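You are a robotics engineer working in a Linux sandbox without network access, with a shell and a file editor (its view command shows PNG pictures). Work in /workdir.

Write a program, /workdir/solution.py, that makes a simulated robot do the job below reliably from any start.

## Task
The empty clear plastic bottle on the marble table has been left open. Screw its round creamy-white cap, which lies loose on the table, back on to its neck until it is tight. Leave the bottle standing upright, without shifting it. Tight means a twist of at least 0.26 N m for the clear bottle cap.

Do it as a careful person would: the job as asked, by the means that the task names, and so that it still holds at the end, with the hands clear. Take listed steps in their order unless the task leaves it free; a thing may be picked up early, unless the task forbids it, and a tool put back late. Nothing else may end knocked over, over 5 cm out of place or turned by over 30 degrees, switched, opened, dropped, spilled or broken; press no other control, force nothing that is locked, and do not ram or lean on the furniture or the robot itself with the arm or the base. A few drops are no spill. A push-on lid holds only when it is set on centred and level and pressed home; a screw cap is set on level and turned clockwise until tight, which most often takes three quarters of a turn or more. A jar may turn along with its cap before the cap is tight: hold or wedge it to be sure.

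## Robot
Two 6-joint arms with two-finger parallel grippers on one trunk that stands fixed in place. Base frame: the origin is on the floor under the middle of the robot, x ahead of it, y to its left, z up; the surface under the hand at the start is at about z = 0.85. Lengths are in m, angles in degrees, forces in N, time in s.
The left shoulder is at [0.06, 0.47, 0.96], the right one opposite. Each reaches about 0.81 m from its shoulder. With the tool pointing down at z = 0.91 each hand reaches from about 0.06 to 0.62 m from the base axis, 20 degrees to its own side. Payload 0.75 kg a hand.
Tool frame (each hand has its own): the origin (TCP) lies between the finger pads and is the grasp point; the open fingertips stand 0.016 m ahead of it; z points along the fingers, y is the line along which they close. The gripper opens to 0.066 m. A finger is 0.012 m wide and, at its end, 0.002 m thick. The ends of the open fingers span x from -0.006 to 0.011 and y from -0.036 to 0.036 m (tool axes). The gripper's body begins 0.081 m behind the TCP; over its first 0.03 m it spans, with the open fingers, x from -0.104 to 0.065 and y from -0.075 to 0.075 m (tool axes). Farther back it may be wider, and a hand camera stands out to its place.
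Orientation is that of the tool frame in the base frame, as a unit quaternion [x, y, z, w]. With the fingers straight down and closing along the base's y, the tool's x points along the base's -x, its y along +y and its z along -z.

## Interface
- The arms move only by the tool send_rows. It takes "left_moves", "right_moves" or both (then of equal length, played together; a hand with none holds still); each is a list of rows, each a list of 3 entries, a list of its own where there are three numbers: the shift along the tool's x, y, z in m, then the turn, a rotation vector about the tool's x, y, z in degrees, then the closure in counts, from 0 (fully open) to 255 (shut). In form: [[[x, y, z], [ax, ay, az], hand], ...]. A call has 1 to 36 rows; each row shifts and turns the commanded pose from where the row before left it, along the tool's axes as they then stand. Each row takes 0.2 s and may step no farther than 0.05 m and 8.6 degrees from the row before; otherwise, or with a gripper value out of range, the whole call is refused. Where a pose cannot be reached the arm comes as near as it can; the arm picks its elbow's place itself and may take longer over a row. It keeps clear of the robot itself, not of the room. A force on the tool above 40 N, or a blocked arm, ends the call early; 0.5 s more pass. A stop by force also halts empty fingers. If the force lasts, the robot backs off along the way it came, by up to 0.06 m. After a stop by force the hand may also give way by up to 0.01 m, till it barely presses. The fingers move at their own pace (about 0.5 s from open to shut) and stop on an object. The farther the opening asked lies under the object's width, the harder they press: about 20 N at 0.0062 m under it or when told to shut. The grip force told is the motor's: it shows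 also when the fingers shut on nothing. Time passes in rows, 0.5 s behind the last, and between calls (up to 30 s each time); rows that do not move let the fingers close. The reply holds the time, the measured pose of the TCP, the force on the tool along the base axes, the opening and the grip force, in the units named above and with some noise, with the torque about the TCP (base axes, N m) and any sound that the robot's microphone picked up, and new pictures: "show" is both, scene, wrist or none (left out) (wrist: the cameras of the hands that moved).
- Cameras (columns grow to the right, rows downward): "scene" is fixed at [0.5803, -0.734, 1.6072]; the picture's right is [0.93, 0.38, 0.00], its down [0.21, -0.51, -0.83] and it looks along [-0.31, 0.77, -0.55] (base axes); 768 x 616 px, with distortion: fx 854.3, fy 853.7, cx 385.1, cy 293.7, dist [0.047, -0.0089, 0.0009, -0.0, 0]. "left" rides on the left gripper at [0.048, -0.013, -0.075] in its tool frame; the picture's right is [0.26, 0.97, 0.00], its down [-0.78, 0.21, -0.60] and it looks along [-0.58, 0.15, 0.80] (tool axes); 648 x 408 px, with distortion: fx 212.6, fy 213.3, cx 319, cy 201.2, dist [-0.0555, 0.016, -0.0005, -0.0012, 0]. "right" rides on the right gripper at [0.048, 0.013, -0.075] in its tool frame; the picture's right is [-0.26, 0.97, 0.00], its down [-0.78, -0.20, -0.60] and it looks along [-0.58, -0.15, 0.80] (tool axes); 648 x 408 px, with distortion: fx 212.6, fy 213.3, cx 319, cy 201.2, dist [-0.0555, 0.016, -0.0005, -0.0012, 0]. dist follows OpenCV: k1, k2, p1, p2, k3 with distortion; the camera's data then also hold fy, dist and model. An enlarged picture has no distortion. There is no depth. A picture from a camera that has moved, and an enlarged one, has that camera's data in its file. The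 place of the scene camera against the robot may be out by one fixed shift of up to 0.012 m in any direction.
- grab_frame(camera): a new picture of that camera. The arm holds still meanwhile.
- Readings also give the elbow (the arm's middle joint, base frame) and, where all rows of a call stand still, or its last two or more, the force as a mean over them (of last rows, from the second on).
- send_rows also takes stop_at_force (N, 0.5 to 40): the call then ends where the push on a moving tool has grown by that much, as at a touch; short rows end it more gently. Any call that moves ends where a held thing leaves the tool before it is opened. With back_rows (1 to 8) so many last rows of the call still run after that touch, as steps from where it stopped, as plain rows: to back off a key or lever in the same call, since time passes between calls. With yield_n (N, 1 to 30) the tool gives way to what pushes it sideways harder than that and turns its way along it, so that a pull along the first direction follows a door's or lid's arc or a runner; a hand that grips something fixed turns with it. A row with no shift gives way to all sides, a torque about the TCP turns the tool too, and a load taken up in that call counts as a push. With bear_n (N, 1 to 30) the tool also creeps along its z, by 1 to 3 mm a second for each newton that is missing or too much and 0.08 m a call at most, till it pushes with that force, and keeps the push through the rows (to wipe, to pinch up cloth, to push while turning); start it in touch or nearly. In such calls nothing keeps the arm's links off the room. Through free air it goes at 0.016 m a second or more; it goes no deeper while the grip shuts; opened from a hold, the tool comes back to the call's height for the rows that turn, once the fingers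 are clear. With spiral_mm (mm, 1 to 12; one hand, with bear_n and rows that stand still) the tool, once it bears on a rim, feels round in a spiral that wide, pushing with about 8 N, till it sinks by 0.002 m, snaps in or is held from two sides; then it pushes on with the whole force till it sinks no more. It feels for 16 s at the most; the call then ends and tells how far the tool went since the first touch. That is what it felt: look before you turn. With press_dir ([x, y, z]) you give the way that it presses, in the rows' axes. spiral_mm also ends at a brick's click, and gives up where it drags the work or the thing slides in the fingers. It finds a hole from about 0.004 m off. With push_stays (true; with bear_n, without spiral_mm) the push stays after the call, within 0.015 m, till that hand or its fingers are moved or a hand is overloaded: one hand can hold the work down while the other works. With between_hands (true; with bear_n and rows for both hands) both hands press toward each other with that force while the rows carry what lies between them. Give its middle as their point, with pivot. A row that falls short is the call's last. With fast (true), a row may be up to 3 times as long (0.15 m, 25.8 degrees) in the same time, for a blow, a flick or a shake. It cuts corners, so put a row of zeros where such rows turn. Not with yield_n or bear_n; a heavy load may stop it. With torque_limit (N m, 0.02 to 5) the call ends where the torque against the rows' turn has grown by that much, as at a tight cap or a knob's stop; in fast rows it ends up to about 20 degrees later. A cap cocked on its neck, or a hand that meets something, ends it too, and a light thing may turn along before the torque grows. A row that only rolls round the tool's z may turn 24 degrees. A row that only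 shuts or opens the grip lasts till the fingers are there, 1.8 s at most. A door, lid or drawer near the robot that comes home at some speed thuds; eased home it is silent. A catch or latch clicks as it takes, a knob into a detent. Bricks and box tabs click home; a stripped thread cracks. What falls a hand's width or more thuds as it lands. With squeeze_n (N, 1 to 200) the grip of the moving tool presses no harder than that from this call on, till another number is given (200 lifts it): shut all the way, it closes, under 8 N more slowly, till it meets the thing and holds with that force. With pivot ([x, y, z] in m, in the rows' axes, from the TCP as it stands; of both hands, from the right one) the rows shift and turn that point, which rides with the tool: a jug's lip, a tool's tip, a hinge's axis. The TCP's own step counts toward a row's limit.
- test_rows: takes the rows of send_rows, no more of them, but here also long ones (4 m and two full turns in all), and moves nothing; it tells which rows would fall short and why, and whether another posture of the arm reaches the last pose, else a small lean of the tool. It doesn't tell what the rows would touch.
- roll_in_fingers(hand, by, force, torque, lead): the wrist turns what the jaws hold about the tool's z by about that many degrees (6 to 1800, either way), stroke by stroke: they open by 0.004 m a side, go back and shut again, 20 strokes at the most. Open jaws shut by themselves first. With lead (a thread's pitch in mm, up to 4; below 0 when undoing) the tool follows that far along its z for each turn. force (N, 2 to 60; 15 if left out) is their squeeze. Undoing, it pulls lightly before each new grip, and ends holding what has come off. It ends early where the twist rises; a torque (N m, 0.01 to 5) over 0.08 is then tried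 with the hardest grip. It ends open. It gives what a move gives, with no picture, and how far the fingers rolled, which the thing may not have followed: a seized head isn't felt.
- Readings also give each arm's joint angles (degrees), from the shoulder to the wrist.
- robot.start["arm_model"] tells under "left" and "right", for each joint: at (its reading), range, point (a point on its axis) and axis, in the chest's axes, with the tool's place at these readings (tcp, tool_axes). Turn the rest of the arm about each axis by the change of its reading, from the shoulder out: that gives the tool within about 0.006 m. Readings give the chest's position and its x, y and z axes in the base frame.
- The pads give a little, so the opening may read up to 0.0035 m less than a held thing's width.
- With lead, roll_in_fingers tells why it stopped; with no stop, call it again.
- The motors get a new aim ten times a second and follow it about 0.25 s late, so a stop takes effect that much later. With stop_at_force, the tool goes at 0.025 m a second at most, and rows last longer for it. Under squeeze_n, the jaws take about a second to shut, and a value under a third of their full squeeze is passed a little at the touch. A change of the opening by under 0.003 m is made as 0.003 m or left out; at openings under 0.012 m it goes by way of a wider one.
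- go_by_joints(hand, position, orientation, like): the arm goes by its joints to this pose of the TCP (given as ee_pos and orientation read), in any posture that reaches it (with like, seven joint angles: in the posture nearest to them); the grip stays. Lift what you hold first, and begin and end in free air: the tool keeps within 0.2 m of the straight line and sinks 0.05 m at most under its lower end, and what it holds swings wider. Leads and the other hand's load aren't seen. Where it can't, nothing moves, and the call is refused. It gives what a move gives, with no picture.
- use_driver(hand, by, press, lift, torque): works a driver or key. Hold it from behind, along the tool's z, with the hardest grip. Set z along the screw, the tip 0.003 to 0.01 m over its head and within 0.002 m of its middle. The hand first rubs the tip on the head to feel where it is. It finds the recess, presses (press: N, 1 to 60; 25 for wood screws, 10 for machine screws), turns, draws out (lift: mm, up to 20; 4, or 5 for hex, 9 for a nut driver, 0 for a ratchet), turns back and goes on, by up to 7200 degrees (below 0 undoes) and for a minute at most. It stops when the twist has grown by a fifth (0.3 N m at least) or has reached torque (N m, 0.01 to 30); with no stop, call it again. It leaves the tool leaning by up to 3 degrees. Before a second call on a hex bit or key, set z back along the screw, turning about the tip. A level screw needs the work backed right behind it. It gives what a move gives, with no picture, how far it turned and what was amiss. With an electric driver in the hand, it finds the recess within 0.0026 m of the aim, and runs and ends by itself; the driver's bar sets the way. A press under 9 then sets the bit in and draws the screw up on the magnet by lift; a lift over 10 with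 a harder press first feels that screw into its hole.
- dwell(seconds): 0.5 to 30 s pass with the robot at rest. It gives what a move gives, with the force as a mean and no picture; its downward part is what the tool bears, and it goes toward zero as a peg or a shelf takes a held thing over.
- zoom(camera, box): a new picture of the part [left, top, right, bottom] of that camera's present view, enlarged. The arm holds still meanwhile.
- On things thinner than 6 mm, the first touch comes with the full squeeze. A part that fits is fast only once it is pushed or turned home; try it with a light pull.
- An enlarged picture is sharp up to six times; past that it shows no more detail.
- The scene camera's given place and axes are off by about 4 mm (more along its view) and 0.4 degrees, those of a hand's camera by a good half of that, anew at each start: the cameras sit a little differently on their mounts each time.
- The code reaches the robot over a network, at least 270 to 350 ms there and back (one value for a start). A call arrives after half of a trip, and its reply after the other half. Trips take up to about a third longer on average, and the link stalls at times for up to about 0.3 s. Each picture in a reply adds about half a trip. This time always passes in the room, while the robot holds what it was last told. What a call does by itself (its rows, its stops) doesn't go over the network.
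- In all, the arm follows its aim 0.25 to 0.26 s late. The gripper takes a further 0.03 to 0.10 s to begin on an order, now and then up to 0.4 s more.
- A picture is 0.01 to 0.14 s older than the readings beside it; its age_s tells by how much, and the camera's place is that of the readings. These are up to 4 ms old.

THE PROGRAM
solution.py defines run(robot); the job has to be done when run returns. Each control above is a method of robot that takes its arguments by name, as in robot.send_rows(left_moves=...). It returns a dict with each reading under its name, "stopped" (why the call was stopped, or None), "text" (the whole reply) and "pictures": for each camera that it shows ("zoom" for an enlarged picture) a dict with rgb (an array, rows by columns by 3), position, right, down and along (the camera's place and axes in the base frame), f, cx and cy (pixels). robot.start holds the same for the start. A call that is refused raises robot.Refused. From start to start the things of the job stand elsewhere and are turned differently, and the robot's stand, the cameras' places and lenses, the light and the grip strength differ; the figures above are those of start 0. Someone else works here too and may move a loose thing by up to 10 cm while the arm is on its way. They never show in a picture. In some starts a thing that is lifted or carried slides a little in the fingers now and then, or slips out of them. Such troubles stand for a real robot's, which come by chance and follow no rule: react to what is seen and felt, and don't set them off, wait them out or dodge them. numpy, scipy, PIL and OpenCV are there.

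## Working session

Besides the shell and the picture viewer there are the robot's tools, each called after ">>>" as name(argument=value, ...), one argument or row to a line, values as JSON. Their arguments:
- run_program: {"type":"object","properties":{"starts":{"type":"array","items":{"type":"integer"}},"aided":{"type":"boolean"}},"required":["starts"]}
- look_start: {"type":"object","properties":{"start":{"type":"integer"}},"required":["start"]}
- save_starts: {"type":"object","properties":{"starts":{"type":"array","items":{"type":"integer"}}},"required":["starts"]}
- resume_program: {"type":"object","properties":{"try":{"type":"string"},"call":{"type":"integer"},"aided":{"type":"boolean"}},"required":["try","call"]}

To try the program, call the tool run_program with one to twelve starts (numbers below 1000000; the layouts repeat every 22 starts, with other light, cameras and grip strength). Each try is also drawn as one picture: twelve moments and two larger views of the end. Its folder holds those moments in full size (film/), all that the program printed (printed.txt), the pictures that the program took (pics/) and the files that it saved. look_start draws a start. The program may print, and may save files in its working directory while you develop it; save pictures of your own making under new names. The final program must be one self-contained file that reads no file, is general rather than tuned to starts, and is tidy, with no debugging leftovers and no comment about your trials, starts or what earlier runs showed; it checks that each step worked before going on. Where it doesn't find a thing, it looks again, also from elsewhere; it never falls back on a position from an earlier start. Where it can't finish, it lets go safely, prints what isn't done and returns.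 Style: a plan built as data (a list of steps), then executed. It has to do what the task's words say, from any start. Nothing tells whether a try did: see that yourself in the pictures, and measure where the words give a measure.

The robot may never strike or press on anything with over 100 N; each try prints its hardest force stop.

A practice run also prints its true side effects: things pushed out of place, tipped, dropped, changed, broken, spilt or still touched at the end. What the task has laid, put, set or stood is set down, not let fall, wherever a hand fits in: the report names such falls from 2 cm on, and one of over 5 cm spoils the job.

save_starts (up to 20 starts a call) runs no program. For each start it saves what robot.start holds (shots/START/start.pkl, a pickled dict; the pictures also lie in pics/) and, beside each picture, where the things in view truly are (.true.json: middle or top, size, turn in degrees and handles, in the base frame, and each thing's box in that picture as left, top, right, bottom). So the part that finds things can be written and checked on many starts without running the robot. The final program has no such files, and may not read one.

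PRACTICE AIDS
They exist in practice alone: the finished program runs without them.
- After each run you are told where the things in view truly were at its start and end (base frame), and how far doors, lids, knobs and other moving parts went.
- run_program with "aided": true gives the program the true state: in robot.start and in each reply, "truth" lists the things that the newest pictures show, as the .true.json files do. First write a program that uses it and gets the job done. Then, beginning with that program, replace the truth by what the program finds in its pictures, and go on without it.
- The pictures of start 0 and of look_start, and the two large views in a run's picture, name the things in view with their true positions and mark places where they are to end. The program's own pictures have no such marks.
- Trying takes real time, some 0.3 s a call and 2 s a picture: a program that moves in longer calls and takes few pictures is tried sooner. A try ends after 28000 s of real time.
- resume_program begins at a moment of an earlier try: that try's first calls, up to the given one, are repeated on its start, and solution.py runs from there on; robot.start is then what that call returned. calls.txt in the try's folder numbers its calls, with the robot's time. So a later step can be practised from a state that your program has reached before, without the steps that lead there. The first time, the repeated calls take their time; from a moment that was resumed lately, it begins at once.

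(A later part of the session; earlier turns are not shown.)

```bash
cd /workdir; cat src/p4.py; cat src/hook.py src/x1.py; cat dev/mk
```

```text
# ---------------------------------------------------------------- the job

OPEN, AJAR, SHUT = 0.066, 0.057, 0.0
GRASP = np.array([0.0, 0.0, 0.012])            # the point of the tool that goes on the cap's axis to turn it
PINCH = np.array([0.002, 0.0, 0.012])          # and to carry it
FINGER_CORNER = np.array([0.011, 0.0, 0.016])  # the lowest point of a leaning finger
THREAD = 270                                   # the least turn from seated to tight
TWIST = 0.36                                   # N m beyond free running; tight is 0.26
LEANS = range(0, 40, 3)
SEARCH_CENTRES = [(0.36, 0.0), (0.56, 0.0), (0.3, 0.24), (0.3, -0.24), (0.52, 0.24), (0.52, -0.24)]


def grasp_pose(foot, heading, lean, point=GRASP, clearance=0.0035):
    """The pose that has a cap between the fingers, with their tips just above its lower rim."""
    axes = hand_axes(heading, lean)
    return foot + (clearance - axes[2] @ (FINGER_CORNER - point)) * UP - axes @ point, axes


def pinch_pose(foot, heading, lean):
    return grasp_pose(foot, heading, lean, PINCH, clearance=0.006)


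class Job:
    def __init__(self, robot):
        self.link = Link(robot)
        self.arms = [Arm(self.link, side) for side in ('left', 'right')]
        self.scene = Camera(self.link, 'scene')
        self.worker, self.holder = self.arms
        self.bottle = self.cap = None  # where their feet are
        self.offset = np.zeros(3)      # the holder's true place less the one it reads
        self.hold = None               # the holder's poses on its way to the bottle
        self.carried = None            # the cap's pose in the tool frame, while it is carried
        self.rest = None               # the pose in which that cap can be set down
        self.turned = 0.0              # how far the cap has been turned on the neck

    # Looking

    def confirm(self, camera, frame, thing, guess, doubt=None):
        """Fit a thing in an enlarged picture of where it is thought to be. Gives the fit or None."""
        doubt = doubt or camera.doubt
        picture = camera.close_up(frame, guess.at(thing.middle), thing.size + 2 * doubt[0])
        fit = fit_near(picture, thing, guess, doubt, tries=6)
        DBG.fit(picture, thing, fit, camera.name)  #DBG
        return fit if fit.score > thing.sure else None

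    def search(self, camera, thing, centre, reach=0.13):
        """Look for a thing on the table round a centre. Gives the fit or None."""
        frame = camera.frame()
        if not frame.shows(centre + np.vstack([np.zeros(3), np.eye(3), -np.eye(3)]) * reach / 2).any():
            return None
        picture = camera.close_up(frame, centre + thing.middle * UP, reach + thing.size)
        fits = [refine(picture, thing, place, camera.doubt, 1.0)
                for place in likely_places(picture, thing, centre, reach, 10)]
        DBG('search', thing.name, camera.name, centre, sorted([round(f.score, 2) for f in fits])[::-1][:5])  #DBG
        for fit in sorted(fits, key=lambda fit: -fit.score)[:2]:
            if fit.score > 0.6 * thing.sure and (found := self.confirm(camera, frame, thing, fit)):
                return found
        return None

    def find(self, thing, last_seen):
        """Where a thing stands: by the fixed camera, or else by a hand's camera from above."""
        centres = [np.array([x, y, TABLE]) for x, y in SEARCH_CENTRES]
        if last_seen is not None:
            centres = [np.r_[last_seen[:2], TABLE], *sorted(centres, key=lambda c: length(c - last_seen))]
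        for centre in centres:
            if fit := self.search(self.scene, thing, centre):
                ray = unit(fit.foot - self.scene.frame().eye)
                return fit.foot + ray * (TABLE - fit.foot[2]) / ray[2]
        for centre in centres:
            arm = min(self.arms, key=lambda a: length(a.shoulder - centre))
            self.travel(arm, *arm.leaning(centre + 0.27 * UP + 0.13 * unit(arm.shoulder - centre) * [1, 1, 0]))
            fit = self.search(arm.camera, thing, centre)
            self.park(arm)
            if fit:
                return np.r_[fit.foot[:2], TABLE]
        raise Failed(f'the {thing.name} is nowhere to be seen')

    def view_bottle(self, doubt, also=None, hidden=None):
        """Look at the bottle from above; this also levels the working hand. Gives the picture."""
        arm = self.worker
        guess = Fit(self.bottle, UP)
        middle, radius = guess.at(BOTTLE.middle), BOTTLE.size + 2 * doubt[0]
        if also is not None:
            middle, radius = (middle + also) / 2, 0.08
        picture = arm.camera.close_up(arm.camera.frame(), middle, radius)
        if hidden is not None:
            picture.hide(hidden)
        fit = fit_near(picture, BOTTLE, guess, doubt, tries=8)
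        DBG.fit(picture, BOTTLE, fit, 'view')  #DBG
        if fit.score < BOTTLE.sure * (1 if hidden is None else 0.7):
            raise Failed('the bottle is not where it was', resume='clear the view')
        tcp, correction = arm.pose()[0], upright(fit.axis)
        arm.level = correction @ arm.level
        self.bottle = tcp + correction @ (fit.foot - tcp)
        return Picture(picture.data, tcp + correction @ (picture.eye - tcp), picture.axes @ correction.T, 1.5)

    def view_holder(self, doubt):
        """How far the holder truly stands from where it reads, against the bottle; this also levels it."""
        arm = self.worker
        position, axes = self.holder.pose()
        back = -unit(axes[:, 2] * [1, 1, 0])
        middle_roll = wrap(arm.heading(self.bottle) + 180 - bearing(back))
        poses = [arm.leaning(self.bottle + 0.17 * UP + 0.02 * back, roll)
                 for roll in np.clip([middle_roll - 50, middle_roll + 50], -165, 165)]
        pictures, feet = [], []
        for pose in sorted(poses, key=lambda pose: length(arm.posture(*pose) - arm.joints())):
            self.travel(arm, *pose)
            pictures.append(self.view_bottle((0.003, 0.003, 1.0), also=position))
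            feet.append(self.bottle)
        self.bottle = np.mean(feet, 0)
        for picture, foot in zip(pictures, feet):
            picture.eye = picture.eye + self.bottle - foot
        seen, seen_axes, score = fit_fingers(pictures, position + self.offset, axes, self.holder.read('width'), doubt)
        DBG.fingers(pictures, seen, seen_axes, self.holder.read('width'), score, position, axes)  #DBG
        if score < 0.18:
            raise Failed('the holding hand is not to be seen beside the bottle')
        self.holder.level = seen_axes @ axes.T @ self.holder.level
        self.offset = seen - position

    def view_cap(self, doubt):
        """Look at the cap from close by, and note where it is. Gives the fit or None."""
        camera = self.worker.camera
        fit = self.confirm(camera, camera.frame(), NEAR_CAP, Fit(self.cap, UP), doubt)
        if fit:
            self.cap = fit.at(CAP_HEIGHT / 2) - CAP_HEIGHT / 2 * UP
        return fit

    def view_carried(self):
        """See how the cap lies in the fingers. Gives its pose in the base frame."""
        arm = self.worker
        self.check_grip()
        position, axes = arm.pose()
        guess, frame = Fit(position + axes @ self.carried.foot, axes @ self.carried.axis), arm.camera.frame()
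        fit = (self.confirm(arm.camera, frame, NEAR_CAP, guess, (0.002, 0.002, 3.0))
               or self.confirm(arm.camera, frame, NEAR_CAP, guess, (0.005, 0.005, 8.0)) or guess)
        self.carried = Fit(axes.T @ (fit.foot - position), axes.T @ fit.axis)
        DBG('carried', self.carried.at(0.008), np.degrees(np.arcsin(self.carried.axis[:2])))  #DBG
        return fit

    def view_neck(self):
        """See the neck under the carried cap. Gives the way from the middle of the mouth to that of the cap's rim."""
        cap, camera, guess = self.view_carried(), self.worker.camera, Fit(self.bottle, UP)
        picture = camera.close_up(camera.frame(), guess.at(NECK.middle), NECK.size)
        picture.hide(cap.points(CAP_BODY))
        fit = fit_near(picture, NECK, guess, (0.003, 0.001, 0.5), tries=8)
        DBG.fit(picture, NECK, fit, 'neck')  #DBG
        if fit.score < NECK.sure:
            raise Failed('the neck is not to be seen under the cap')
        self.bottle = fit.at(CAP_SEAT) - CAP_SEAT * UP
        miss = cap.at(CAP_HEIGHT / 2) - self.bottle - (MOUTH + CAP_HEIGHT / 2) * UP
        DBG.truth(f'miss {(miss * 1000).round(1)} piv {np.degrees(np.arcsin(self.carried.axis[0])):.0f} ')  #DBG
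        return miss

    def has_cap(self):
        return self.worker.closure == 255 and abs(self.worker.read('width') - CAP_WIDTH) < 0.003

    def check_grip(self):
        if not self.has_cap():
            raise Failed('the cap is not in the fingers', resume='clear the view')

    # Moving about

    def rise(self, arm, height=0.2):
        position, axes = arm.pose()
        if position[2] < TABLE + height - 0.01:
            arm.slide(*arm.nearest(np.r_[position[:2], TABLE + height], axes))

    def travel(self, arm, position, axes):
        """Swing a hand to a pose: by a higher way, if the direct one passes near the bottle or the other arm."""
        other, = (a for a in self.arms if a is not arm)
        things = [other.body(other.joints()) + self.offset * (other is self.holder)]
        obstacles = cKDTree(np.vstack(things + ([] if self.bottle is None else [self.bottle + BOTTLE_SKIN])))
        for height in (0, 0.16, 0.19, 0.23, 0.27):
            start, end = (arm.nearest(np.r_[p[:2], max(p[2], TABLE + height)], a) if height else (p, a)
                          for p, a in (arm.pose(), (position, axes)))
            way = np.linspace(arm.posture(*start) if height else arm.joints(), arm.posture(*end), 16)
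            gaps = [obstacles.query(arm.body(joints))[0].min() for joints in way]
            if min(gaps) > min(0.018, 0.8 * gaps[0], 0.8 * gaps[-1]):
                break
        DBG('travel', arm.side, height, np.round([gaps[0], min(gaps), gaps[-1]], 3))  #DBG
        if height:
            self.rise(arm, height)
        arm.swing(*end)
        if end[0][2] > position[2]:
            arm.slide(position, axes)

    def park(self, arm):
        """Take a hand that is in free air up and out to its own side."""
        self.rise(arm)
        self.travel(arm, *arm.leaning(np.array([0.24, 0.6 * arm.shoulder[1], TABLE + 0.27])))

    def release_bottle(self):
        """If the holder is at the bottle: stop pressing, open, and back out along the fingers."""
        holder = self.holder
        position, axes = holder.pose()
        if tilt_of(-axes[:, 2]) > 75 and position[2] < TABLE + 0.14:
            for _ in range(4):
                if holder.closure and holder.read('contact_force')[2] > 2:
                    holder.shift(0.004 * UP)
                    DBG.truth(f'unload {holder.pose()[0]} {holder.read("contact_force")}')  #DBG
            holder.grip(OPEN)
            DBG.truth(f'holder open {holder.pose()[0]} {holder.read("contact_force")}')  #DBG
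            axes = holder.pose()[1]
            position = position + 0.008 * UP
            holder.go(position, axes, across=0.004, along=0.006, angle=3.0)
            DBG.truth(f'holder up {holder.pose()[0]} {holder.read("contact_force")}')  #DBG
            holder.slide(position - 0.07 * axes[:, 2] + 0.01 * UP, axes, step=0.012)
            holder.slide(position - 0.14 * axes[:, 2] + 0.07 * UP, axes)

    def over(self, position, axes):
        """The pose from which the working hand comes down to one on the table."""
        return self.worker.nearest(position - 0.15 * axes[:, 2] / -axes[2, 2], axes)

    def take_cap(self, heading, lean):
        """Come down on the cap by sight, pinch it and lift it."""
        arm = self.worker
        position, axes = pinch_pose(self.cap, heading, lean)
        above = self.over(position, axes)
        self.travel(arm, *above)
        for distance, doubt in ((0.04, (0.005, 0.005, 2.0)), (0.018, (0.002, 0.002, 2.0))):
            arm.slide(*arm.nearest(position - distance * axes[:, 2], axes))
            if not self.view_cap(doubt):
                arm.slide(*above)
                raise Failed('the cap is not where it was')
            position, axes = pinch_pose(self.cap, heading, lean)
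        arm.go(position, axes, step=0.008, across=0.0015, along=0.003, angle=1.5)
        arm.press(seconds=1.6)
        DBG.truth('before pick')  #DBG
        arm.grip(SHUT)
        DBG.truth(f'picked {arm.read("width")} {arm.read("grip_force")}')  #DBG
        self.check_grip()
        position, axes = self.rest = arm.pose()
        self.carried = Fit(axes.T @ (self.cap - position), axes.T @ UP)
        arm.slide(position - 0.03 * axes[:, 2], axes)
        DBG.truth('lifted')  #DBG
        self.view_carried()

    def put_cap_down(self):
        """Empty the working hand: a cap that it carries is set down on the table."""
        arm = self.worker
        if self.carried and self.has_cap():
            position, axes = self.rest
            self.rise(arm, 0.15)
            self.travel(arm, *self.over(position, axes))
            arm.slide(position + 0.018 * UP, axes)
            arm.press(seconds=4)
            DBG.truth('set down')  #DBG
            arm.grip(OPEN)
            arm.slide(*self.over(position, axes))
        elif arm.closure:
            arm.grip(OPEN)
        self.carried = None

    def hold_pose(self, standoff, height=HOLD_HEIGHT):
        """The holder's pose, as it will read it, so far short of the bottle's axis."""
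        axes = hand_axes(self.holder.heading(self.bottle), 88)
        return self.bottle + height * UP - standoff * unit(axes[:, 2] * [1, 1, 0]) - self.offset, axes

    def lookout(self):
        """Where the carried cap leaves the hand's camera a view of the neck."""
        return self.bottle + (MOUTH + 0.03) * UP + 0.025 * unit((self.bottle - self.worker.shoulder) * [1, 1, 0])

    def carry_pose(self, foot):
        """The pose that holds the carried cap level at a place."""
        lean = np.degrees(np.arctan2(-self.carried.axis[0], -self.carried.axis[2]))
        for more in range(0, 40, 2):
            axes = hand_axes(self.worker.heading(self.bottle), lean + more)
            position = foot + CAP_HEIGHT / 2 * UP - axes @ self.carried.at(CAP_HEIGHT / 2)
            if self.worker.reaches(position, axes):
                break
        return position, axes

    # Choosing grasps and hands

    def best_grasp(self, arm, foot, leans, room):
        """Cost, heading and lean of a steep grasp that keeps so much room round the bottle, or None."""
        bottle, found = cKDTree(self.bottle + BOTTLE_SKIN), []
        options = [(lean + abs(swivel) / 8, arm.heading(foot) - swivel, lean)
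                   for lean in leans for swivel in range(-160, 161, 10)]
        for cost, heading, lean in sorted(options):
            position, axes = pinch_pose(foot, heading, lean)
            way_in = [position - back * axes[:, 2] for back in (0, 0.03)]
            if all(arm.reaches(at, axes) for at in way_in):
< truncated lines 284-303 >
...f.worker, self.holder))
        cost, self.worker, self.holder = min(choices, key=lambda choice: choice[0], default=(np.inf, *self.arms))
        return cost

    def roll_range(self):
        """The rolls that keep the working hand's camera mount away from the holder's."""
        return (-165, -5) if self.worker.side == 'left' else (5, 165)

    def stroke(self):
        """Lean, and first and last heading, of a stroke: a roll, or a leaning hand's swing round the neck."""
        arm, above = self.worker, self.bottle + (CAP_SEAT + 0.016) * UP
        for lean in range(0, 50, 2):
            ends = arm.heading(above) - np.array((-40, 40) if lean else self.roll_range())
            if all(arm.reaches(*grasp_pose(above, heading, lean)) for heading in ends):
                return lean, *ends
        return None

    def take_seated_cap(self, heading, lean):
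        """Come down round the cap on the neck and shut the fingers."""
        arm = self.worker
        arm.slide(*grasp_pose(self.cap + 0.016 * UP, heading, lean))
        fit = self.view_cap((0.002, 0.002, 2.0))
        if not fit or tilt_of(fit.axis) > 8:
            raise Failed('the cap does not sit level on the neck', resume='find the cap')
        arm.go(*grasp_pose(self.cap, heading, lean), step=0.008, across=0.001, along=0.0015, angle=1.0)
        DBG.truth('before regrip')  #DBG
        arm.grip(SHUT)
        self.check_grip()

    def leave_seated_cap(self):
        arm = self.worker
        arm.grip(AJAR)
        position, axes = arm.pose()
        arm.slide(position + 0.016 * UP, axes)

    # The steps

    def clear_view(self):
        self.put_cap_down()
        self.rise(self.worker)
        self.release_bottle()
        for arm in (self.worker, self.holder):
            self.park(arm)

    def find_things(self):
        self.bottle = self.find(BOTTLE, self.bottle)
        self.cap = self.find(CAP, self.cap)

    def choose_hands(self):
        cost = self.share_out(self.cap)
        DBG('hands', cost, self.worker.side)  #DBG
        if cost == np.inf:
            raise Failed('neither hand can get at the cap while the other holds the bottle')

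    def survey_bottle(self):
        for height, doubt in ((0.21, (0.01, 0.006, 3.0)), (0.17, (0.003, 0.003, 1.0))):
            self.travel(self.worker, *self.worker.leaning(self.bottle + height * UP))
            self.view_bottle(doubt)

    def line_up_holder(self):
        """Bring the holder up to the bottle by sight, note its way there, and take it out of the way again."""
        holder = self.holder
        self.travel(holder, *self.hold_pose(0.19, 0.2))
        holder.slide(*self.hold_pose(0.075, HOLD_HEIGHT + 0.02))
        self.view_holder(0.01)
        holder.go(*self.hold_pose(0.04), across=0.002, along=0.004, angle=1.5)
        self.view_holder(0.002)
        self.hold = [self.hold_pose(0.19, 0.2), self.hold_pose(0.075, HOLD_HEIGHT + 0.02), self.hold_pose(0.04),
                     self.hold_pose(0.0)]
        holder.slide(*self.hold[1])
        holder.slide(*self.hold[0])
        self.park(holder)

    def hold_bottle(self):
        holder, (far, near, close, there) = self.holder, self.hold
        self.travel(holder, *far)
        holder.slide(*near)
        holder.go(*close, across=0.002, along=0.004, angle=1.5)
        self.view_bottle((0.004, 0.004, 1.5), hidden=self.view_carried().points(CAP_BODY))
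        holder.go(*there, step=0.01, across=0.0015, along=0.003, angle=1.2)
        DBG.truth('before grip')  #DBG
        width = holder.grip(SHUT, squeeze=5)
        DBG.truth(f'light grip {width}')  #DBG
        if not 0.043 < width < 0.06:
            raise Failed('the fingers did not get the bottle by its shoulder')
        holder.grip(SHUT, squeeze=20)
        holder.send([holder.aim] * 8, bear_n=4, press_dir=[1, 0, 0], push_stays=True)
        DBG.truth(f'pressed {holder.read("width")} {holder.pose()[0]} {holder.read("contact_force")}')  #DBG

    def measure_neck(self):
        """Find the neck against the hand's roll axis: views from two sides cancel the camera's own error."""
        arm, rows, places, levels = self.worker, [], [], []
        for roll in self.roll_range():
            self.travel(arm, *arm.leaning(self.bottle + 0.15 * UP, roll))
            self.view_bottle((0.003, 0.002, 1.0))
            rows.append(np.c_[np.eye(3), -arm.pose()[1][:, :2]])
            places.append(self.bottle)
            levels.append(arm.level)
        solution = np.linalg.lstsq(np.vstack(rows), np.concatenate(places), rcond=None)[0]
        self.bottle = solution[:3]
        arm.camera.shift[:2] += solution[3:]
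        DBG('neck', solution, turn_vector(levels[0]), turn_vector(levels[1]))  #DBG
        arm.level = self.neck_level = Rotation.from_matrix(np.array(levels)).mean().as_matrix()

    def find_cap(self):
        arm = self.worker
        self.put_cap_down()
        for _ in range(2):
            self.travel(arm, *arm.leaning(self.cap + 0.18 * UP + 0.05 * unit((arm.shoulder - self.cap) * [1, 1, 0])))
            if fit := self.search(arm.camera, CAP, self.cap):
                self.cap = fit.at(CAP_HEIGHT) - CAP_HEIGHT * UP
                return
            self.park(arm)
            self.cap = self.find(CAP, self.cap)
        raise Failed('the hand does not see the cap')

    def pick_cap(self):
        grasp = self.working_grasp(self.cap, 0.004)
        DBG('grasp', grasp and np.round(grasp, 1), round(self.worker.heading(self.cap)))  #DBG
        if not grasp:
            raise Failed(f'the {self.worker.side} hand cannot get at the cap', resume='clear the view')
        self.take_cap(*grasp[1:])

    def carry_cap(self):
        self.rise(self.worker, 0.14)
        DBG.truth('up')  #DBG
        self.travel(self.worker, *self.carry_pose(self.lookout()))
        DBG.truth('over')  #DBG
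        self.view_bottle((0.004, 0.004, 1.5), hidden=self.view_carried().points(CAP_BODY))

    def set_cap_on(self):
        """Centre the cap over the mouth by sight and lower it; where it stays on the rim, feel for the way on."""
        arm = self.worker
        self.view_bottle((0.004, 0.004, 1.5), hidden=self.view_carried().points(CAP_BODY))
        for _ in range(5):
            position, axes = self.carry_pose(self.bottle + (MOUTH + 0.004) * UP)
            for _ in range(4):
                arm.go(position, axes, step=0.01)
                miss = self.view_neck()
                position = arm.pose()[0] - miss + 0.004 * UP
                if length(miss[:2]) < 0.0012:
                    break
            arm.slide(position - 0.009 * UP, axes, step=0.002)
            DBG('down')  #DBG
            miss = self.view_neck()
            if miss[2] < -0.003:
                arm.press(seconds=2.4)
            elif length(miss[:2]) < 0.0035:
                DBG('spiral')  #DBG
                arm.press(seconds=2, spiral_mm=3)
            if self.view_neck()[2] < CAP_SEAT - MOUTH + 0.003:
                position, axes = arm.pose()
                self.cap, self.carried, self.turned = position + axes @ self.carried.foot, None, 0.0
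                self.leave_seated_cap()
                DBG.truth('released')  #DBG
                arm.level = self.neck_level
                return
            arm.slide(position + 0.005 * UP, axes, step=0.005)
        raise Failed('the cap does not go over the neck')

    def screw_cap(self):
        arm, free, twists = self.worker, [], [0.0]
        lean, first, last = self.stroke()
        DBG('stroke', lean, first, last)  #DBG
        while self.turned < 3 * THREAD:
            self.take_seated_cap(first, lean)
            left, tight = first - last, False
            while left > 3 and not tight:
                if self.turned > THREAD - 45 or twists[-1] > 0.12:
                    angle, torque = arm.twist(4, GRASP, bear_n=4)
                else:
                    angle, torque = arm.twist(min(left, 24), GRASP, bear_n=4, torque_limit=0.25)
                    free.append(torque)
                left, self.turned = left - max(angle, 2), self.turned + angle
                twists.append(torque - min(np.median(free), 0.2))
                tight = np.mean(twists[-2:]) > TWIST or twists[-1] > TWIST + 0.12
                DBG.truth(f'turned {self.turned:.0f} torque {torque:.2f} twist {twists[-1]:.2f} holder {self.holder.read("wrist_torque")[2]}')  #DBG
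            self.leave_seated_cap()
            if tight:
                if self.turned < THREAD - 70:
                    raise Failed('the cap jams before it is home')
                return
        raise Failed('the cap does not get tight')

    def let_go(self):
        arm = self.worker
        position, axes = arm.pose()
        arm.slide(*arm.nearest(position - 0.04 * axes[:, 2], axes))
        DBG.truth('worker up')  #DBG
        self.release_bottle()
        DBG.truth('holder out')  #DBG

    def check_result(self):
        self.worker.grip(OPEN)
        fit = self.view_cap((0.004, 0.003, 2.0))
        self.park(self.worker)
        self.park(self.holder)
        DBG.truth('end')  #DBG


# ---------------------------------------------------------------- the plan

@dataclass(frozen=True)
class Step:
    name: str
    action: Callable
    resume: str  # the step to go on from if this one fails


PLAN = [
    Step('clear the view', Job.clear_view, resume='clear the view'),
    Step('find the bottle and the cap', Job.find_things, resume='clear the view'),
    Step('choose the hands', Job.choose_hands, resume='clear the view'),
    Step('look the bottle over', Job.survey_bottle, resume='clear the view'),
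    Step('measure the neck', Job.measure_neck, resume='clear the view'),
    Step('line up the holding hand', Job.line_up_holder, resume='clear the view'),
    Step('find the cap', Job.find_cap, resume='clear the view'),
    Step('pick up the cap', Job.pick_cap, resume='find the cap'),
    Step('carry the cap to the bottle', Job.carry_cap, resume='clear the view'),
    Step('hold the bottle', Job.hold_bottle, resume='clear the view'),
    Step('set the cap on the neck', Job.set_cap_on, resume='clear the view'),
    Step('screw the cap tight', Job.screw_cap, resume='let go'),
    Step('let go', Job.let_go, resume='let go'),
    Step('check the result', Job.check_result, resume='check the result'),
]
import pickle as _pk, time as _time
np.set_printoptions(precision=4, suppress=True, linewidth=220)
class _Dbg:
    def __init__(s): s.f=open('log.txt','w'); s.log=[]; s.T={}; s.link=None; s.fits=[]; s.base=0
    def __call__(s,*a): print(f'[{s.base+len(s.log)-1}]',*a,file=s.f,flush=True)
    def rec(s,name,kw,r):
        for o in r.get('truth',[]) or []:
            if 'clear' in o['name']: s.T[o['name']]=o
        keep={k:v for k,v in r.items() if k not in('truth',)}
        s.log.append(dict(name=name,kw=kw,reply=keep,truth=dict(s.T),state={k:v for k,v in s.link.readings.items() if k not in('text','truth','arm_model','pictures')}))
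        ex=[l for l in r['text'].split('\n') if not l.startswith(('left_','right_','chest','time')) and 'joints allow' not in l and 'f, cx' not in l and l!='taken' and 'stopped in' not in l and 'stops so far' not in l]
        if ex or r['stopped']: s('  #',name,r['stopped'],ex)
    def tr(s):
        return ' '.join(f"{k[-3:]}{o['centre']} y{o['yaw']} t{o['tilt']}" for k,o in sorted(s.T.items()))
    def truth(s,msg): s('T',msg,s.tr())
    def fit(s,p,thing,fit,tag):
        o=s.T.get('clear bottle' if thing.name=='bottle' else 'clear bottle cap'); e=''
        if o: e=((fit.at(0.056 if thing.name=='bottle' else 0.008)-o['centre'])*1000).round(1)
        s('fit',thing.name,tag,round(fit.score,2),fit.foot,np.degrees(fit.axis[:2]).round(1),e)
        F=facing(fit.foot,fit.axis,p.eye); s.fits.append((len(s.log)-1,f'{thing.name} {fit.score:.2f}',p.pixel(fit.foot+thing.edges(F@(p.eye-fit.foot))[:,:3]@F),dict(eye=p.eye,axes=p.axes,foot=fit.foot,axis=fit.axis)))
    def fingers(s,ps,a,A,w,sc,p,R):
        s('fingers',round(sc,2),(R.T@(a-p)*1000).round(1),turn_vector(R.T@A).round(1))
        for q in ps:
            i=[k for k,e in enumerate(s.log) if any(d is q.data for d in (e['reply'].get('pictures') or {}).values())][0]
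            s.fits.append((i,f'fingers {sc:.2f}',q.pixel(a+finger_edges(A.T@(q.eye-a),w)[:,:3]@A.T),dict(eye=q.eye,axes=q.axes,p=a,R=A,w=w)))
    def save(s):
        for e in s.log:
            for d in (e['reply'].get('pictures') or {}).values():
                if 'rgb' in d: d['jpg']=cv2.imencode('.jpg',d.pop('rgb'),[cv2.IMWRITE_JPEG_QUALITY,97])[1]
        _pk.dump(s.log,open('log.pkl','wb')); _pk.dump(s.fits,open('fits.pkl','wb'))
    def keep(s,job,name):
        d=dict(job={k:v for k,v in job.__dict__.items() if k not in('link','arms','scene','worker','holder')},worker=job.worker.side,T=s.T,call=s.base+len(s.log)-1,readings={k:v for k,v in job.link.readings.items() if k!='pictures'},
               arms=[({k:v for k,v in a.__dict__.items() if k not in('link','camera')},a.camera.shift) for a in job.arms])
        d['job']={k:(('Fit',v.foot,v.axis) if isinstance(v,Fit) else v) for k,v in d['job'].items()}
        _pk.dump(d,open(name+'.pkl','wb')); s('KEEP',name)
    def restore(s,robot,path=None):
        if path is None:
            import glob
            def miss(p):
                r=_pk.load(open(p,'rb'))['readings']; return sum(np.abs(np.array(r[k])-robot.start[k]).sum() for k in('left_joint angles','right_joint angles','time_s'))
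            path=min([p for p in glob.glob('/workdir/runs/*/k*.pkl') if p.split('/')[3]>'022'],key=miss); print(path,miss(path))
        d=_pk.load(open(path,'rb')); job=Job(robot); s.base=d['call']; s.T={**d['T'],**s.T}; job.link.readings={**d['readings'],**job.link.readings}
        job.__dict__.update({k:(Fit(*v[1:]) if isinstance(v,tuple) and v and v[0]=='Fit' else v) for k,v in d['job'].items()})
        for a,(x,sh) in zip(job.arms,d['arms']): a.__dict__.update(x); a.camera.shift=sh
        job.worker,job.holder=job.arms if d['worker']=='left' else job.arms[::-1]
        return job
DBG=_Dbg()
_init,_call=Link.__init__,Link.call
def _i(s,robot): _init(s,robot); DBG.link=s; DBG.rec('start',{},{**robot.start,'pictures':{}})
def _c(s,control,**kw): r=_call(s,control,**kw); DBG.rec(control,kw,r); return r
Link.__init__,Link.call=_i,_c
def run(robot):
    job=Job(robot); names=[s.name for s in PLAN]; i=0; n=0
    try:
        while i<len(PLAN):
            st=PLAN[i]; DBG('==',st.name,job.link.readings['time_s'])
            try:
                st.action(job); DBG.keep(job,f'k{i}'); i+=1
            except (Failed,robot.Refused) as e:
                DBG('FAILED',e); DBG.truth(''); print('FAILED',st.name,':',e); n+=1
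                if n>3: break
                i=names.index(getattr(e,'resume',None) or st.resume)
    finally: DBG.save()
#!/bin/bash
cd /workdir; cat src/p1.py src/p2.py src/p3.py src/p4.py src/hook.py src/${1}.py > solution.py; python -c "import ast;ast.parse(open('solution.py').read())" && wc -l solution.py
```

```bash
cd /workdir; sed -n 275,310p src/p4.py; cat dev/sm.py; cat dev/lg; ls dev; ls runs | tail -20; dev/mk x1
```

```text
    def best_grasp(self, arm, foot, leans, room):
        """Cost, heading and lean of a steep grasp that keeps so much room round the bottle, or None."""
        bottle, found = cKDTree(self.bottle + BOTTLE_SKIN), []
        options = [(lean + abs(swivel) / 8, arm.heading(foot) - swivel, lean)
                   for lean in leans for swivel in range(-160, 161, 10)]
        for cost, heading, lean in sorted(options):
            position, axes = pinch_pose(foot, heading, lean)
            way_in = [position - back * axes[:, 2] for back in (0, 0.03)]
            if all(arm.reaches(at, axes) for at in way_in):
                free = min(bottle.query(at + HAND_BODY @ axes.T)[0].min() for at in way_in)
                if free > room and arm.posture_for(position, axes) is not None:
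                    found.append((cost + 2000 * max(0.024 - free, 0), heading, lean))
                    if free > 0.024:
                        break
        return min(found, default=None)

    def working_grasp(self, foot, room):
        """The best grasp in which the working hand also reaches over the bottle."""
        arm = self.worker
        leans = [lean for lean in LEANS if arm.reaches(*pinch_pose(self.lookout(), arm.heading(self.bottle), lean))]
        return self.best_grasp(arm, foot, leans, room)

    def share_out(self, foot):
        """Give a cap that lies there to the hand that has to lean less. Gives the cost, infinite if neither will do."""
        self.offset, choices = np.zeros(3), []
        for self.worker, self.holder in (self.arms, self.arms[::-1]):
            stroke, grasp = self.stroke(), self.working_grasp(foot, 0.008)
            if stroke and grasp and self.holder.posture_for(*self.hold_pose(0.0)) is not None:
                choices.append((grasp[0] + 1.5 * stroke[0] + 10 * bool(stroke[0]), self.worker, self.holder))
        cost, self.worker, self.holder = min(choices, key=lambda choice: choice[0], default=(np.inf, *self.arms))
        return cost

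    def roll_range(self):
        """The rolls that keep the working hand's camera mount away from the holder's."""
        return (-165, -5) if self.worker.side == 'left' else (5, 165)

import sys,glob,re,pickle,numpy as np
for d in sorted(glob.glob(f'/workdir/runs/{sys.argv[1]}*'),key=lambda d:int(d.split('start')[1])):
    try: T=open(d+'/log.txt').read().split('\n')
    except Exception: continue
    def tr(l):
        m=re.search(r'tle\[(.*?)\] y(\S+) t(\d+) cap\[(.*?)\] y(\S+) t(\d+)',l)
        return (np.array(eval(m[1])),float(m[2]),int(m[3]),np.array(eval(m[4])),float(m[5]),int(m[6])) if m else None
    o=[d.split('/')[-1]]; b0=None; y0=None; tw=[]
    for l in T:
        t=tr(l); w=l.split()
        if ' fingers ' in l: o.append('F'+w[2])
        if 'T before grip' in l and t: b0=t[0]
        if 'light grip' in l: o.append(f'w{float(w[4])*1000:.0f}')
        if ' grasp ' in l: o.append('g'+','.join(re.findall(r'-?\d+',l.split('grasp')[1].replace('. ',' ').replace('.]',']'))[:1]+re.findall(r'(\d+)\. ?\]',l)))
        if 'T set down' in l: o.append('SETDOWN')
        if ' travel ' in l and w[3]!='0': o.append('^'+w[3])
        if 'T miss' in l and t: m=np.array(l.split('miss [')[1].split(']')[0].split(),float); o.append(f'({np.hypot(*m[:2]):.1f},{m[2]:.0f})'); piv=l.split('piv')[1].split()[0]
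        if l.endswith('] down'): o.append('v')
        if l.endswith('] spiral'): o.append('@')
        if 'left the tool' in l: o.append('!!LEFT'+w[0])
        if 'T hover' in l and t: o.append('hov'+str(((t[3]-t[0]-[0,0,.068])*1000).round().astype(int).tolist()).replace(' ','')+f't{t[5]}')
        if 0 and 'T down' in l or 0 and 'T spiral' in l: o.append(f'{w[2][0]}{float(w[3])*1000:.0f}'+(f'/{(t[3][2]-t[0][2])*1000+48:.0f}t{t[5]}' if t else ''))
        if 'T released' in l and t: y0=t[4]-t[1]; o.append(f'rel t{t[5]} p{piv}')
        if ' stroke ' in l: o.append('lean'+w[2])
        if 'T turned' in l: tw.append((w[3],w[7]))
        if 'FAILED' in l: o.append('!!'+l.split('FAILED')[1][:45]+'|')
        if 'passed its limit' in l: o.append('!!FORCE'+w[0])
        if 'out of reach' in l: o.append('!!REACH'+w[0])
        if 'T worker up' in l and t and b0 is not None: o.append(f'sh{np.linalg.norm(t[0]-b0)*1000:.0f}')
        if 'T end' in l:
            o.append(f'turned {tw[-1][0] if tw else None} tw {[x[1] for x in tw[-3:]]}'.replace("'",''))
            if t and y0 is not None: o.append(f'true {(y0-t[4]+t[1])%360:.0f} z{t[3][2]} t{t[2]} sh{np.linalg.norm(t[0]-b0)*1000:.0f}')
    print(' '.join(o))
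#!/bin/bash
cd /workdir; d=runs/$1; [ -d $d ] || d=$(ls -d runs/${1}* | tail -1); echo $d; cat $d/log.txt | sed 's/  */ /g; s/, {}//g'
an1.py
an10.py
an10b.py
an11.py
an11b.py
an12.py
an13.py
an14.py
an15.py
an16.py
an17.py
an18.py
an2.py
an3.py
an4.py
an5.py
an6.py
an7.py
an8.py
an9.py
c1.py
c2.py
ds.py
dv.py
e1.py
e2.py
e3.py
e4.py
e5.py
e6.py
e7.py
fits.py
idx.py
kin.py
lg
lib0.py
lib1.py
mc.py
mk
mont.py
p4_staged.py
patch1.py
patch2.py
show.py
show2.py
sights.py
sm.py
t1.py
vis0.py
vis1.py
vis2.py
020_start0
021_start1
021_start2
021_start20
022_start1
022_start2
022_start20
022_start3
022_start4
022_start5
023_start1
024_start1
025_start4
026_start16
026_start18
026_start2
026_start3
026_start4
026_start5
027_start18
1230 solution.py
```

>>> run_program(
  starts=[4,18,6,7,8,9],
  aided=true,
)

```text
start 4: the program ran to its end; ended at 228 s after 150 calls; force stops 0; side effects: none; picture: runs/028_start4/film.png
truly, at the start (base frame, m): clear bottle middle [0.365, 0.073, 0.906], turned 77.0 degrees; clear bottle cap middle [0.47, 0.06, 0.858], turned -90.0 degrees; scale tare button middle [0.544, 0.115, 0.869], slid to -0.0 (shut 0.0, open 0.002); steel plate middle [0.583, -0.153, 0.864], turned -90.0 degrees; clean paper cup middle [0.55, 0.35, 0.892], turned -80.0 degrees; steel plate middle [0.583, -0.152, 0.86], turned -90.0 degrees; clean paper cup middle [0.54, 0.445, 0.892], turned -125.0 degrees; mint-stained paper cup middle [0.545, -0.316, 0.892], turned -90.0 degrees; scale middle [0.63, 0.17, 0.859], turned -90.0 degrees
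truly, at the end (base frame, m): clear bottle middle [0.368, 0.077, 0.906], turned 77.0 degrees; clear bottle cap middle [0.368, 0.077, 0.957], turned 1.0 degrees; mint-stained paper cup middle [0.545, -0.316, 0.892], turned -90.0 degrees; clean paper cup middle [0.55, 0.35, 0.892], turned -80.0 degrees; clean paper cup middle [0.54, 0.445, 0.892], turned -125.0 degrees; scale tare button middle [0.544, 0.115, 0.869], slid to -0.0 (shut 0.0, open 0.002); steel plate middle [0.583, -0.153, 0.864], turned -90.0 degrees; steel plate middle [0.583, -0.152, 0.86], turned -90.0 degrees
truly, parts that move: scale tare button slides from 0 (shut) to 2 (open) mm: -0 at the start, -0 to -0 on the way, -0 at the end

start 18: the program ran to its end; ended at 302 s after 216 calls; force stops 0; side effects: none; picture: runs/028_start18/film.png
truly, at the start (base frame, m): clear bottle middle [0.402, -0.084, 0.906], turned 37.0 degrees; clear bottle cap middle [0.47, 0.06, 0.858], turned -90.0 degrees; scale tare button middle [0.544, 0.115, 0.869], slid to -0.0 (shut 0.0, open 0.002); short stirring stick middle [0.55, -0.319, 0.896], turned -3.0 degrees; mint-stained paper cup middle [0.545, -0.316, 0.892], turned -90.0 degrees; steel plate middle [0.583, -0.153, 0.864], turned -90.0 degrees; steel plate middle [0.583, -0.152, 0.86], turned -90.0 degrees; scale middle [0.63, 0.17, 0.859], turned -90.0 degrees; purple-stained paper cup middle [0.643, -0.283, 0.892], turned -90.0 degrees; clean paper cup middle [0.55, 0.35, 0.892], turned -80.0 degrees; orange-stained paper cup middle [0.637, -0.356, 0.892], turned -90.0 degrees
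truly, at the end (base frame, m): clear bottle middle [0.381, 0.008, 0.906], turned 40.0 degrees; clear bottle cap middle [0.381, 0.008, 0.957], turned 27.0 degrees; short stirring stick middle [0.55, -0.319, 0.896], turned -3.0 degrees; mint-stained paper cup middle [0.545, -0.316, 0.892], turned -90.0 degrees; clean paper cup middle [0.55, 0.35, 0.892], turned -80.0 degrees; clean paper cup middle [0.54, 0.445, 0.892], turned -125.0 degrees; scale tare button middle [0.544, 0.115, 0.869], slid to -0.0 (shut 0.0, open 0.002)
truly, parts that move: scale tare button slides from 0 (shut) to 2 (open) mm: -0 at the start, -0 to -0 on the way, -0 at the end
FAILED look the bottle over : the bottle is not where it was

start 6: the program ran to its end; ended at 240 s after 168 calls; force stops 0; side effects: none; picture: runs/028_start6/film.png
truly, at the start (base frame, m): clear bottle middle [0.372, 0.06, 0.906], turned -43.0 degrees; clear bottle cap middle [0.52, 0.01, 0.858], turned -90.0 degrees; scale tare button middle [0.594, 0.065, 0.869], slid to -0.0 (shut 0.0, open 0.002); clean paper cup middle [0.6, 0.3, 0.892], turned -80.0 degrees; clean paper cup middle [0.59, 0.395, 0.892], turned -125.0 degrees; scale middle [0.68, 0.12, 0.859], turned -90.0 degrees; steel plate middle [0.633, -0.203, 0.864], turned -90.0 degrees; steel plate middle [0.633, -0.202, 0.86], turned -90.0 degrees
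truly, at the end (base frame, m): clear bottle middle [0.376, 0.061, 0.906], turned -45.0 degrees; clear bottle cap middle [0.376, 0.061, 0.957], turned -19.0 degrees; clean paper cup middle [0.6, 0.3, 0.892], turned -80.0 degrees; clean paper cup middle [0.59, 0.395, 0.892], turned -125.0 degrees
truly, parts that move: scale tare button slides from 0 (shut) to 2 (open) mm: -0 at the start, -0 to -0 on the way, -0 at the end

start 7: the program ran to its end; ended at 229 s after 158 calls; force stops 0; side effects: none; picture: runs/028_start7/film.png
truly, at the start (base frame, m): clear bottle middle [0.313, -0.14, 0.906], turned -13.0 degrees; clear bottle cap middle [0.52, -0.04, 0.858], turned -90.0 degrees; steel plate middle [0.633, -0.253, 0.864], turned -90.0 degrees; short stirring stick middle [0.6, -0.419, 0.896], turned -3.0 degrees; mint-stained paper cup middle [0.595, -0.416, 0.892], turned -90.0 degrees; steel plate middle [0.633, -0.252, 0.86], turned -90.0 degrees; scale tare button middle [0.594, 0.015, 0.869], slid to -0.0 (shut 0.0, open 0.002); purple-stained paper cup middle [0.693, -0.383, 0.892], turned -90.0 degrees; clean paper cup middle [0.6, 0.25, 0.892], turned -80.0 degrees; orange-stained paper cup middle [0.687, -0.456, 0.892], turned -90.0 degrees
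truly, at the end (base frame, m): clear bottle middle [0.315, -0.142, 0.906], turned -15.0 degrees; clear bottle cap middle [0.315, -0.142, 0.957], turned 3.0 degrees; clean paper cup middle [0.59, 0.345, 0.892], turned -125.0 degrees; clean paper cup middle [0.6, 0.25, 0.892], turned -80.0 degrees; clean paper cup middle [0.6, 0.44, 0.892], turned -40.0 degrees
truly, parts that move: scale tare button slides from 0 (shut) to 2 (open) mm: -0 at the start, -0 to -0 on the way, -0 at the end

start 8: the program ran to its end; ended at 218 s after 139 calls; force stops 0; side effects: none; picture: runs/028_start8/film.png
truly, at the start (base frame, m): clear bottle middle [0.251, -0.014, 0.906], turned -170.0 degrees; clear bottle cap middle [0.47, 0.01, 0.858], turned -90.0 degrees; scale tare button middle [0.544, 0.065, 0.869], slid to -0.0 (shut 0.0, open 0.002); clean paper cup middle [0.55, 0.3, 0.892], turned -80.0 degrees; steel plate middle [0.583, -0.203, 0.864], turned -90.0 degrees; steel plate middle [0.583, -0.202, 0.86], turned -90.0 degrees; scale middle [0.63, 0.12, 0.859], turned -90.0 degrees; mint-stained paper cup middle [0.545, -0.366, 0.892], turned -90.0 degrees
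truly, at the end (base frame, m): clear bottle middle [0.251, -0.014, 0.906], turned -170.0 degrees; clear bottle cap middle [0.47, 0.01, 0.858], turned -90.0 degrees; scale tare button middle [0.544, 0.065, 0.869], slid to -0.0 (shut 0.0, open 0.002); steel plate middle [0.583, -0.203, 0.864], turned -90.0 degrees; steel plate middle [0.583, -0.202, 0.86], turned -90.0 degrees; mint-stained paper cup middle [0.545, -0.366, 0.892], turned -90.0 degrees; scale middle [0.63, 0.12, 0.859], turned -90.0 degrees
truly, parts that move: scale tare button slides from 0 (shut) to 2 (open) mm: -0 at the start, -0 to -0 on the way, -0 at the end
FAILED line up the holding hand : the holding hand is not to be seen beside the bottle
FAILED line up the holding hand : the holding hand is not to be seen beside the bottle
FAILED line up the holding hand : the holding hand is not to be seen beside the bottle
FAILED line up the holding hand : the holding hand is not to be seen beside the bottle

start 9: the program ran to its end; ended at 206 s after 149 calls; force stops 1, the hardest at 40 N; side effects: none; picture: runs/028_start9/film.png
truly, at the start (base frame, m): clear bottle middle [0.281, -0.053, 0.906], turned 28.0 degrees; clear bottle cap middle [0.47, 0.06, 0.858], turned -90.0 degrees; scale tare button middle [0.544, 0.115, 0.869], slid to -0.0 (shut 0.0, open 0.002); short stirring stick middle [0.55, -0.319, 0.896], turned -3.0 degrees; mint-stained paper cup middle [0.545, -0.316, 0.892], turned -90.0 degrees; steel plate middle [0.583, -0.153, 0.864], turned -90.0 degrees; steel plate middle [0.583, -0.152, 0.86], turned -90.0 degrees; clean paper cup middle [0.55, 0.35, 0.892], turned -80.0 degrees; purple-stained paper cup middle [0.643, -0.283, 0.892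], turned -90.0 degrees; scale middle [0.63, 0.17, 0.859], turned -90.0 degrees; orange-stained paper cup middle [0.637, -0.356, 0.892], turned -90.0 degrees
truly, at the end (base frame, m): clear bottle middle [0.287, -0.053, 0.906], turned 27.0 degrees; clear bottle cap middle [0.287, -0.053, 0.957], turned 13.0 degrees; clean paper cup middle [0.55, 0.35, 0.892], turned -80.0 degrees; short stirring stick middle [0.55, -0.319, 0.896], turned -3.0 degrees; mint-stained paper cup middle [0.545, -0.316, 0.892], turned -90.0 degrees; clean paper cup middle [0.54, 0.445, 0.892], turned -125.0 degrees; scale tare button middle [0.544, 0.115, 0.869], slid to -0.0 (shut 0.0, open 0.002)
truly, parts that move: scale tare button slides from 0 (shut) to 2 (open) mm: -0 at the start, -0 to -0 on the way, -0 at the end
```

```bash
cd /workdir; python dev/sm.py 028; dev/lg 028_start8 | cut -c1-220 | head -60; dev/lg 028_start9 | grep -n -B12 -A8 "passed its limit" | cut -c1-260
```

```text
028_start4 F0.35 F0.39 g8,3 ^0.16 w53 (0.4,3) v (0.9,-6) (0.2,-7) rel t0 p-4 lean0 sh5 turned 262 tw [0.23, 0.33, 0.43] true 260 z0.957 t0 sh5
028_start6 F0.33 F0.42 g21,21 w57 (2.1,7) (1.0,4) v (1.1,-4) (0.4,-9) rel t0 p-25 lean0 sh4 turned 278 tw [0.17, 0.31, 0.44] true 276 z0.957 t0 sh4
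028_start7 F0.23 F0.37 g15,15 w56 (1.1,5) v (1.3,-4) (0.7,-9) rel t0 p-17 lean0 sh4 turned 278 tw [0.30, 0.36, 0.39] true 277 z0.957 t0 sh3
028_start8 F0.17 !! the holding hand is not to be seen beside th| F0.17 !! the holding hand is not to be seen beside th| F0.17 !! the holding hand is not to be seen beside th| F0.17 !! the holding hand is not to be seen beside th|
028_start9 F0.26 F0.39 g27,27 w53 (0.1,5) v (1.0,-1) @ !!FORCE[93] (0.8,-10) rel t0 p-29 lean0 sh6 turned 270 tw [0.36, 0.27, 0.47] true 265 z0.957 t0 sh6
028_start18 !! the bottle is not where it was| F0.3 F0.41 g21,15 ^0.16 w57 (3.3,5) (1.1,2) v (1.5,-0) @ (0.7,-9) rel t0 p-18 lean8 sh8 turned 282 tw [0.30, 0.39, 0.40] true 281 z0.957 t0 sh7
runs/028_start8
[0] == clear the view 0.0
[0] travel left 0 [0.047 0.047 0.225]
[1] travel right 0 [0.228 0.228 0.378]
[2] KEEP k0
[2] == find the bottle and the cap 4.3
[4] search bottle scene [0.36 0. 0.85] [0.62, 0.61, 0.6, 0.32, 0.28]
[5] fit bottle scene 0.7 [ 0.2352 -0.0149 0.8513] [0.3 0.2] [-15.5 -0.7 1.3]
[8] search cap scene [0.36 0. 0.85] [0.73, 0.3, 0.29, 0.27, 0.26]
[9] fit cap scene 0.82 [0.4533 0.0081 0.8489] [ 1.2 -0.1] [-16.5 -1.9 -1.1]
[10] KEEP k1
[10] == choose the hands 4.3
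[10] hands 9.0 left
[10] KEEP k2
[10] == look the bottle over 4.3
[10] travel left 0 [0.283 0.081 0.081]
[13] fit bottle view 0.66 [ 0.2469 -0.0193 0.855 ] [-0.1 1.3] [-4.2 -4.1 5. ]
[13] travel left 0 [0.072 0.042 0.042]
[16] fit bottle view 0.64 [ 0.2466 -0.0153 0.8544] [ 0.1 -0. ] [-4.3 -1.3 4.4]
[16] KEEP k3
[16] == measure the neck 14.5
[16] travel left 0 [0.039 0.022 0.022]
[19] fit bottle view 0.64 [ 0.2517 -0.0181 0.8544] [-0.5 -0.2] [ 0.2 -4.3 4.4]
[19] travel left 0 [0.02 0.02 0.022]
[22] fit bottle view 0.64 [ 0.2454 -0.0156 0.8543] [0.6 0.1] [-5.1 -1.5 4.3]
[22] neck [ 0.2489 -0.0166 0.8543 -0.0021 0.0012] [ 1.0858 0.5677 -0.005 ] [1.2172 0.0103 0.001 ]
[22] KEEP k4
[22] == line up the holding hand 28.1
[22] travel right 0 [0.09 0.052 0.094]
[23] by joints [ 67.3584 -40.1793 163.9024 -0.0319 -31.6672 -0.024 ] [ 67.5205 -39.195 163.6951 0.2825 -31.0719 -0.3745] 32.7
[24] travel left 0 [0.027 0.027 0.041]
[27] fit bottle view 0.58 [ 0.2498 -0.0177 0.855 ] [-0.1 0.3] [-1.2 -3.4 5. ]
[27] travel left 0 [0.039 0.039 0.041]
[30] fit bottle view 0.63 [ 0.25 -0.0155 0.8554] [-0.3 -0.4] [-1.3 -2. 5.4]
[30] fingers 0.17 [-10.1 -8. -6.8] [ 3.4 -1.2 -0.5]
[30] FAILED the holding hand is not to be seen beside the bottle
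[30] T tle[0.251, -0.014, 0.906] y-170.0 t0 cap[0.47, 0.01, 0.858] y-90.0 t0
[30] == clear the view 43.1
[32] T holder open [ 0.2193 -0.0843 0.9491] [ 0.2 1.9 -5.1] tle[0.251, -0.014, 0.906] y-170.0 t0 cap[0.47, 0.01, 0.858] y-90.0 t0
[33] settle right [-0.8 -0.3 0.2] [0.1 0. 0.1] [-0.4 -1.1 -0.2 -0.7 -0. -0. ]
[33] T holder up [ 0.219 -0.0843 0.9569] [ -1. 0.7 -15.5] tle[0.251, -0.014, 0.906] y-170.0 t0 cap[0.47, 0.01, 0.858] y-90.0 t0
[35] travel left 0 [0.062 0.062 0.28 ]
[37] travel right 0 [0.191 0.155 0.251]
[38] by joints [ 46.2369 -17.6931 97.0115 -0.006 100.7371 -0.0519] [ 46.1456 -17.7162 97.7705 0.3276 100.4844 -0.3563] 62.0
[38] KEEP k0
[38] == find the bottle and the cap 62.0
[40] search bottle scene [ 0.2494 -0.0168 0.85 ] [0.62, 0.62, 0.58, 0.5, 0.25]
[41] fit bottle scene 0.69 [ 0.2352 -0.0149 0.8514] [0.3 0.2] [-15.5 -0.7 1.4]
[44] search cap scene [0.4529 0.0082 0.85 ] [0.73, 0.27, 0.25, 0.22, 0.22]
[45] fit cap scene 0.81 [0.4528 0.0082 0.8501] [1.6 0. ] [-17. -1.8 0.1]
[46] KEEP k1
[46] == choose the hands 62.0
[46] hands 9.0 left
[46] KEEP k2
[46] == look the bottle over 62.0
[46] travel left 0 [0.285 0.08 0.08 ]
[49] fit bottle view 0.69 [ 0.2465 -0.0175 0.8546] [0.5 0.2] [-4. -3.3 4.6]
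[49] travel left 0 [0.075 0.042 0.042]
[52] fit bottle view 0.68 [ 0.2483 -0.017 0.8543] [0. 0.1] [-2.7 -2.9 4.3]
[52] KEEP k3
89-[82] settle right [0.1 2.1 0.1] [ 0.1 0.4 -0.1] [ 0.5 -1.1 -0.8 -0.4 0.2 1. ]
90-[83] settle right [ 0.2 -0.4 0.4] [-0. 0.5 0. ] [ 0.5 -1.1 -0.8 -0.3 0.2 0.9]
91-[85] fit cap right 0.71 [ 0.2847 -0.0551 0.9656] [ 0.1 -0.5] [ 2.7 -0.2 -0.4]
92-[85] carried [ 0.0026 -0.0003 0.01 ] [-28.2394 -0.3093]
93-[87] fit bottle neck 0.48 [ 0.2844 -0.0555 0.8486] [0.2 0.1] [ 2.6 -1.4 -1.4]
94-[87] T miss [-0.1 0.1 5. ] piv -28 tle[0.282, -0.054, 0.906] y28.0 t0 cap[0.282, -0.055, 0.974] y-80.0 t1
95-[88] down
96-[90] fit cap right 0.68 [ 0.2847 -0.0545 0.9594] [ 0.9 -0.9] [ 2.8 -0.6 -0.6]
97-[90] carried [ 0.0028 -0.0006 0.0102] [-28.1978 -1.2322]
98-[92] fit bottle neck 0.46 [ 0.2843 -0.0559 0.8488] [0.3 0.2] [ 1.6 -0.7 -1.2]
99-[92] T miss [ 0. 1. -1.4] piv -28 tle[0.283, -0.055, 0.906] y28.0 t0 cap[0.282, -0.054, 0.968] y-80.0 t1
100-[92] spiral
101:[93] # send_rows stopped in row 5 (left hand): the force on the tool passed its limit at 40 N (the readings are from after the stop); the commanded pose is now the measured one []
102-[95] fit cap right 0.73 [ 0.285 -0.0552 0.9514] [0.7 0.3] [ 3.2 -0.1 -0.6]
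103-[95] carried [ 0.0025 -0.0006 0.0099] [-29.2753 -0.6017]
104-[97] fit bottle neck 0.42 [ 0.2845 -0.0559 0.849 ] [0. 0.1] [ 2.5 -0.8 -1. ]
105-[97] T miss [ 0.6 0.6 -9.6] piv -29 tle[0.282, -0.055, 0.906] y28.0 t0 cap[0.282, -0.055, 0.96] y-81.0 t0
106-[99] T released tle[0.282, -0.055, 0.906] y28.0 t0 cap[0.282, -0.055, 0.96] y-81.0 t0
107-[99] KEEP k10
108-[99] == screw the cap tight 124.1
109-[99] stroke 0 56.53878763877123 -103.46121236122877
```

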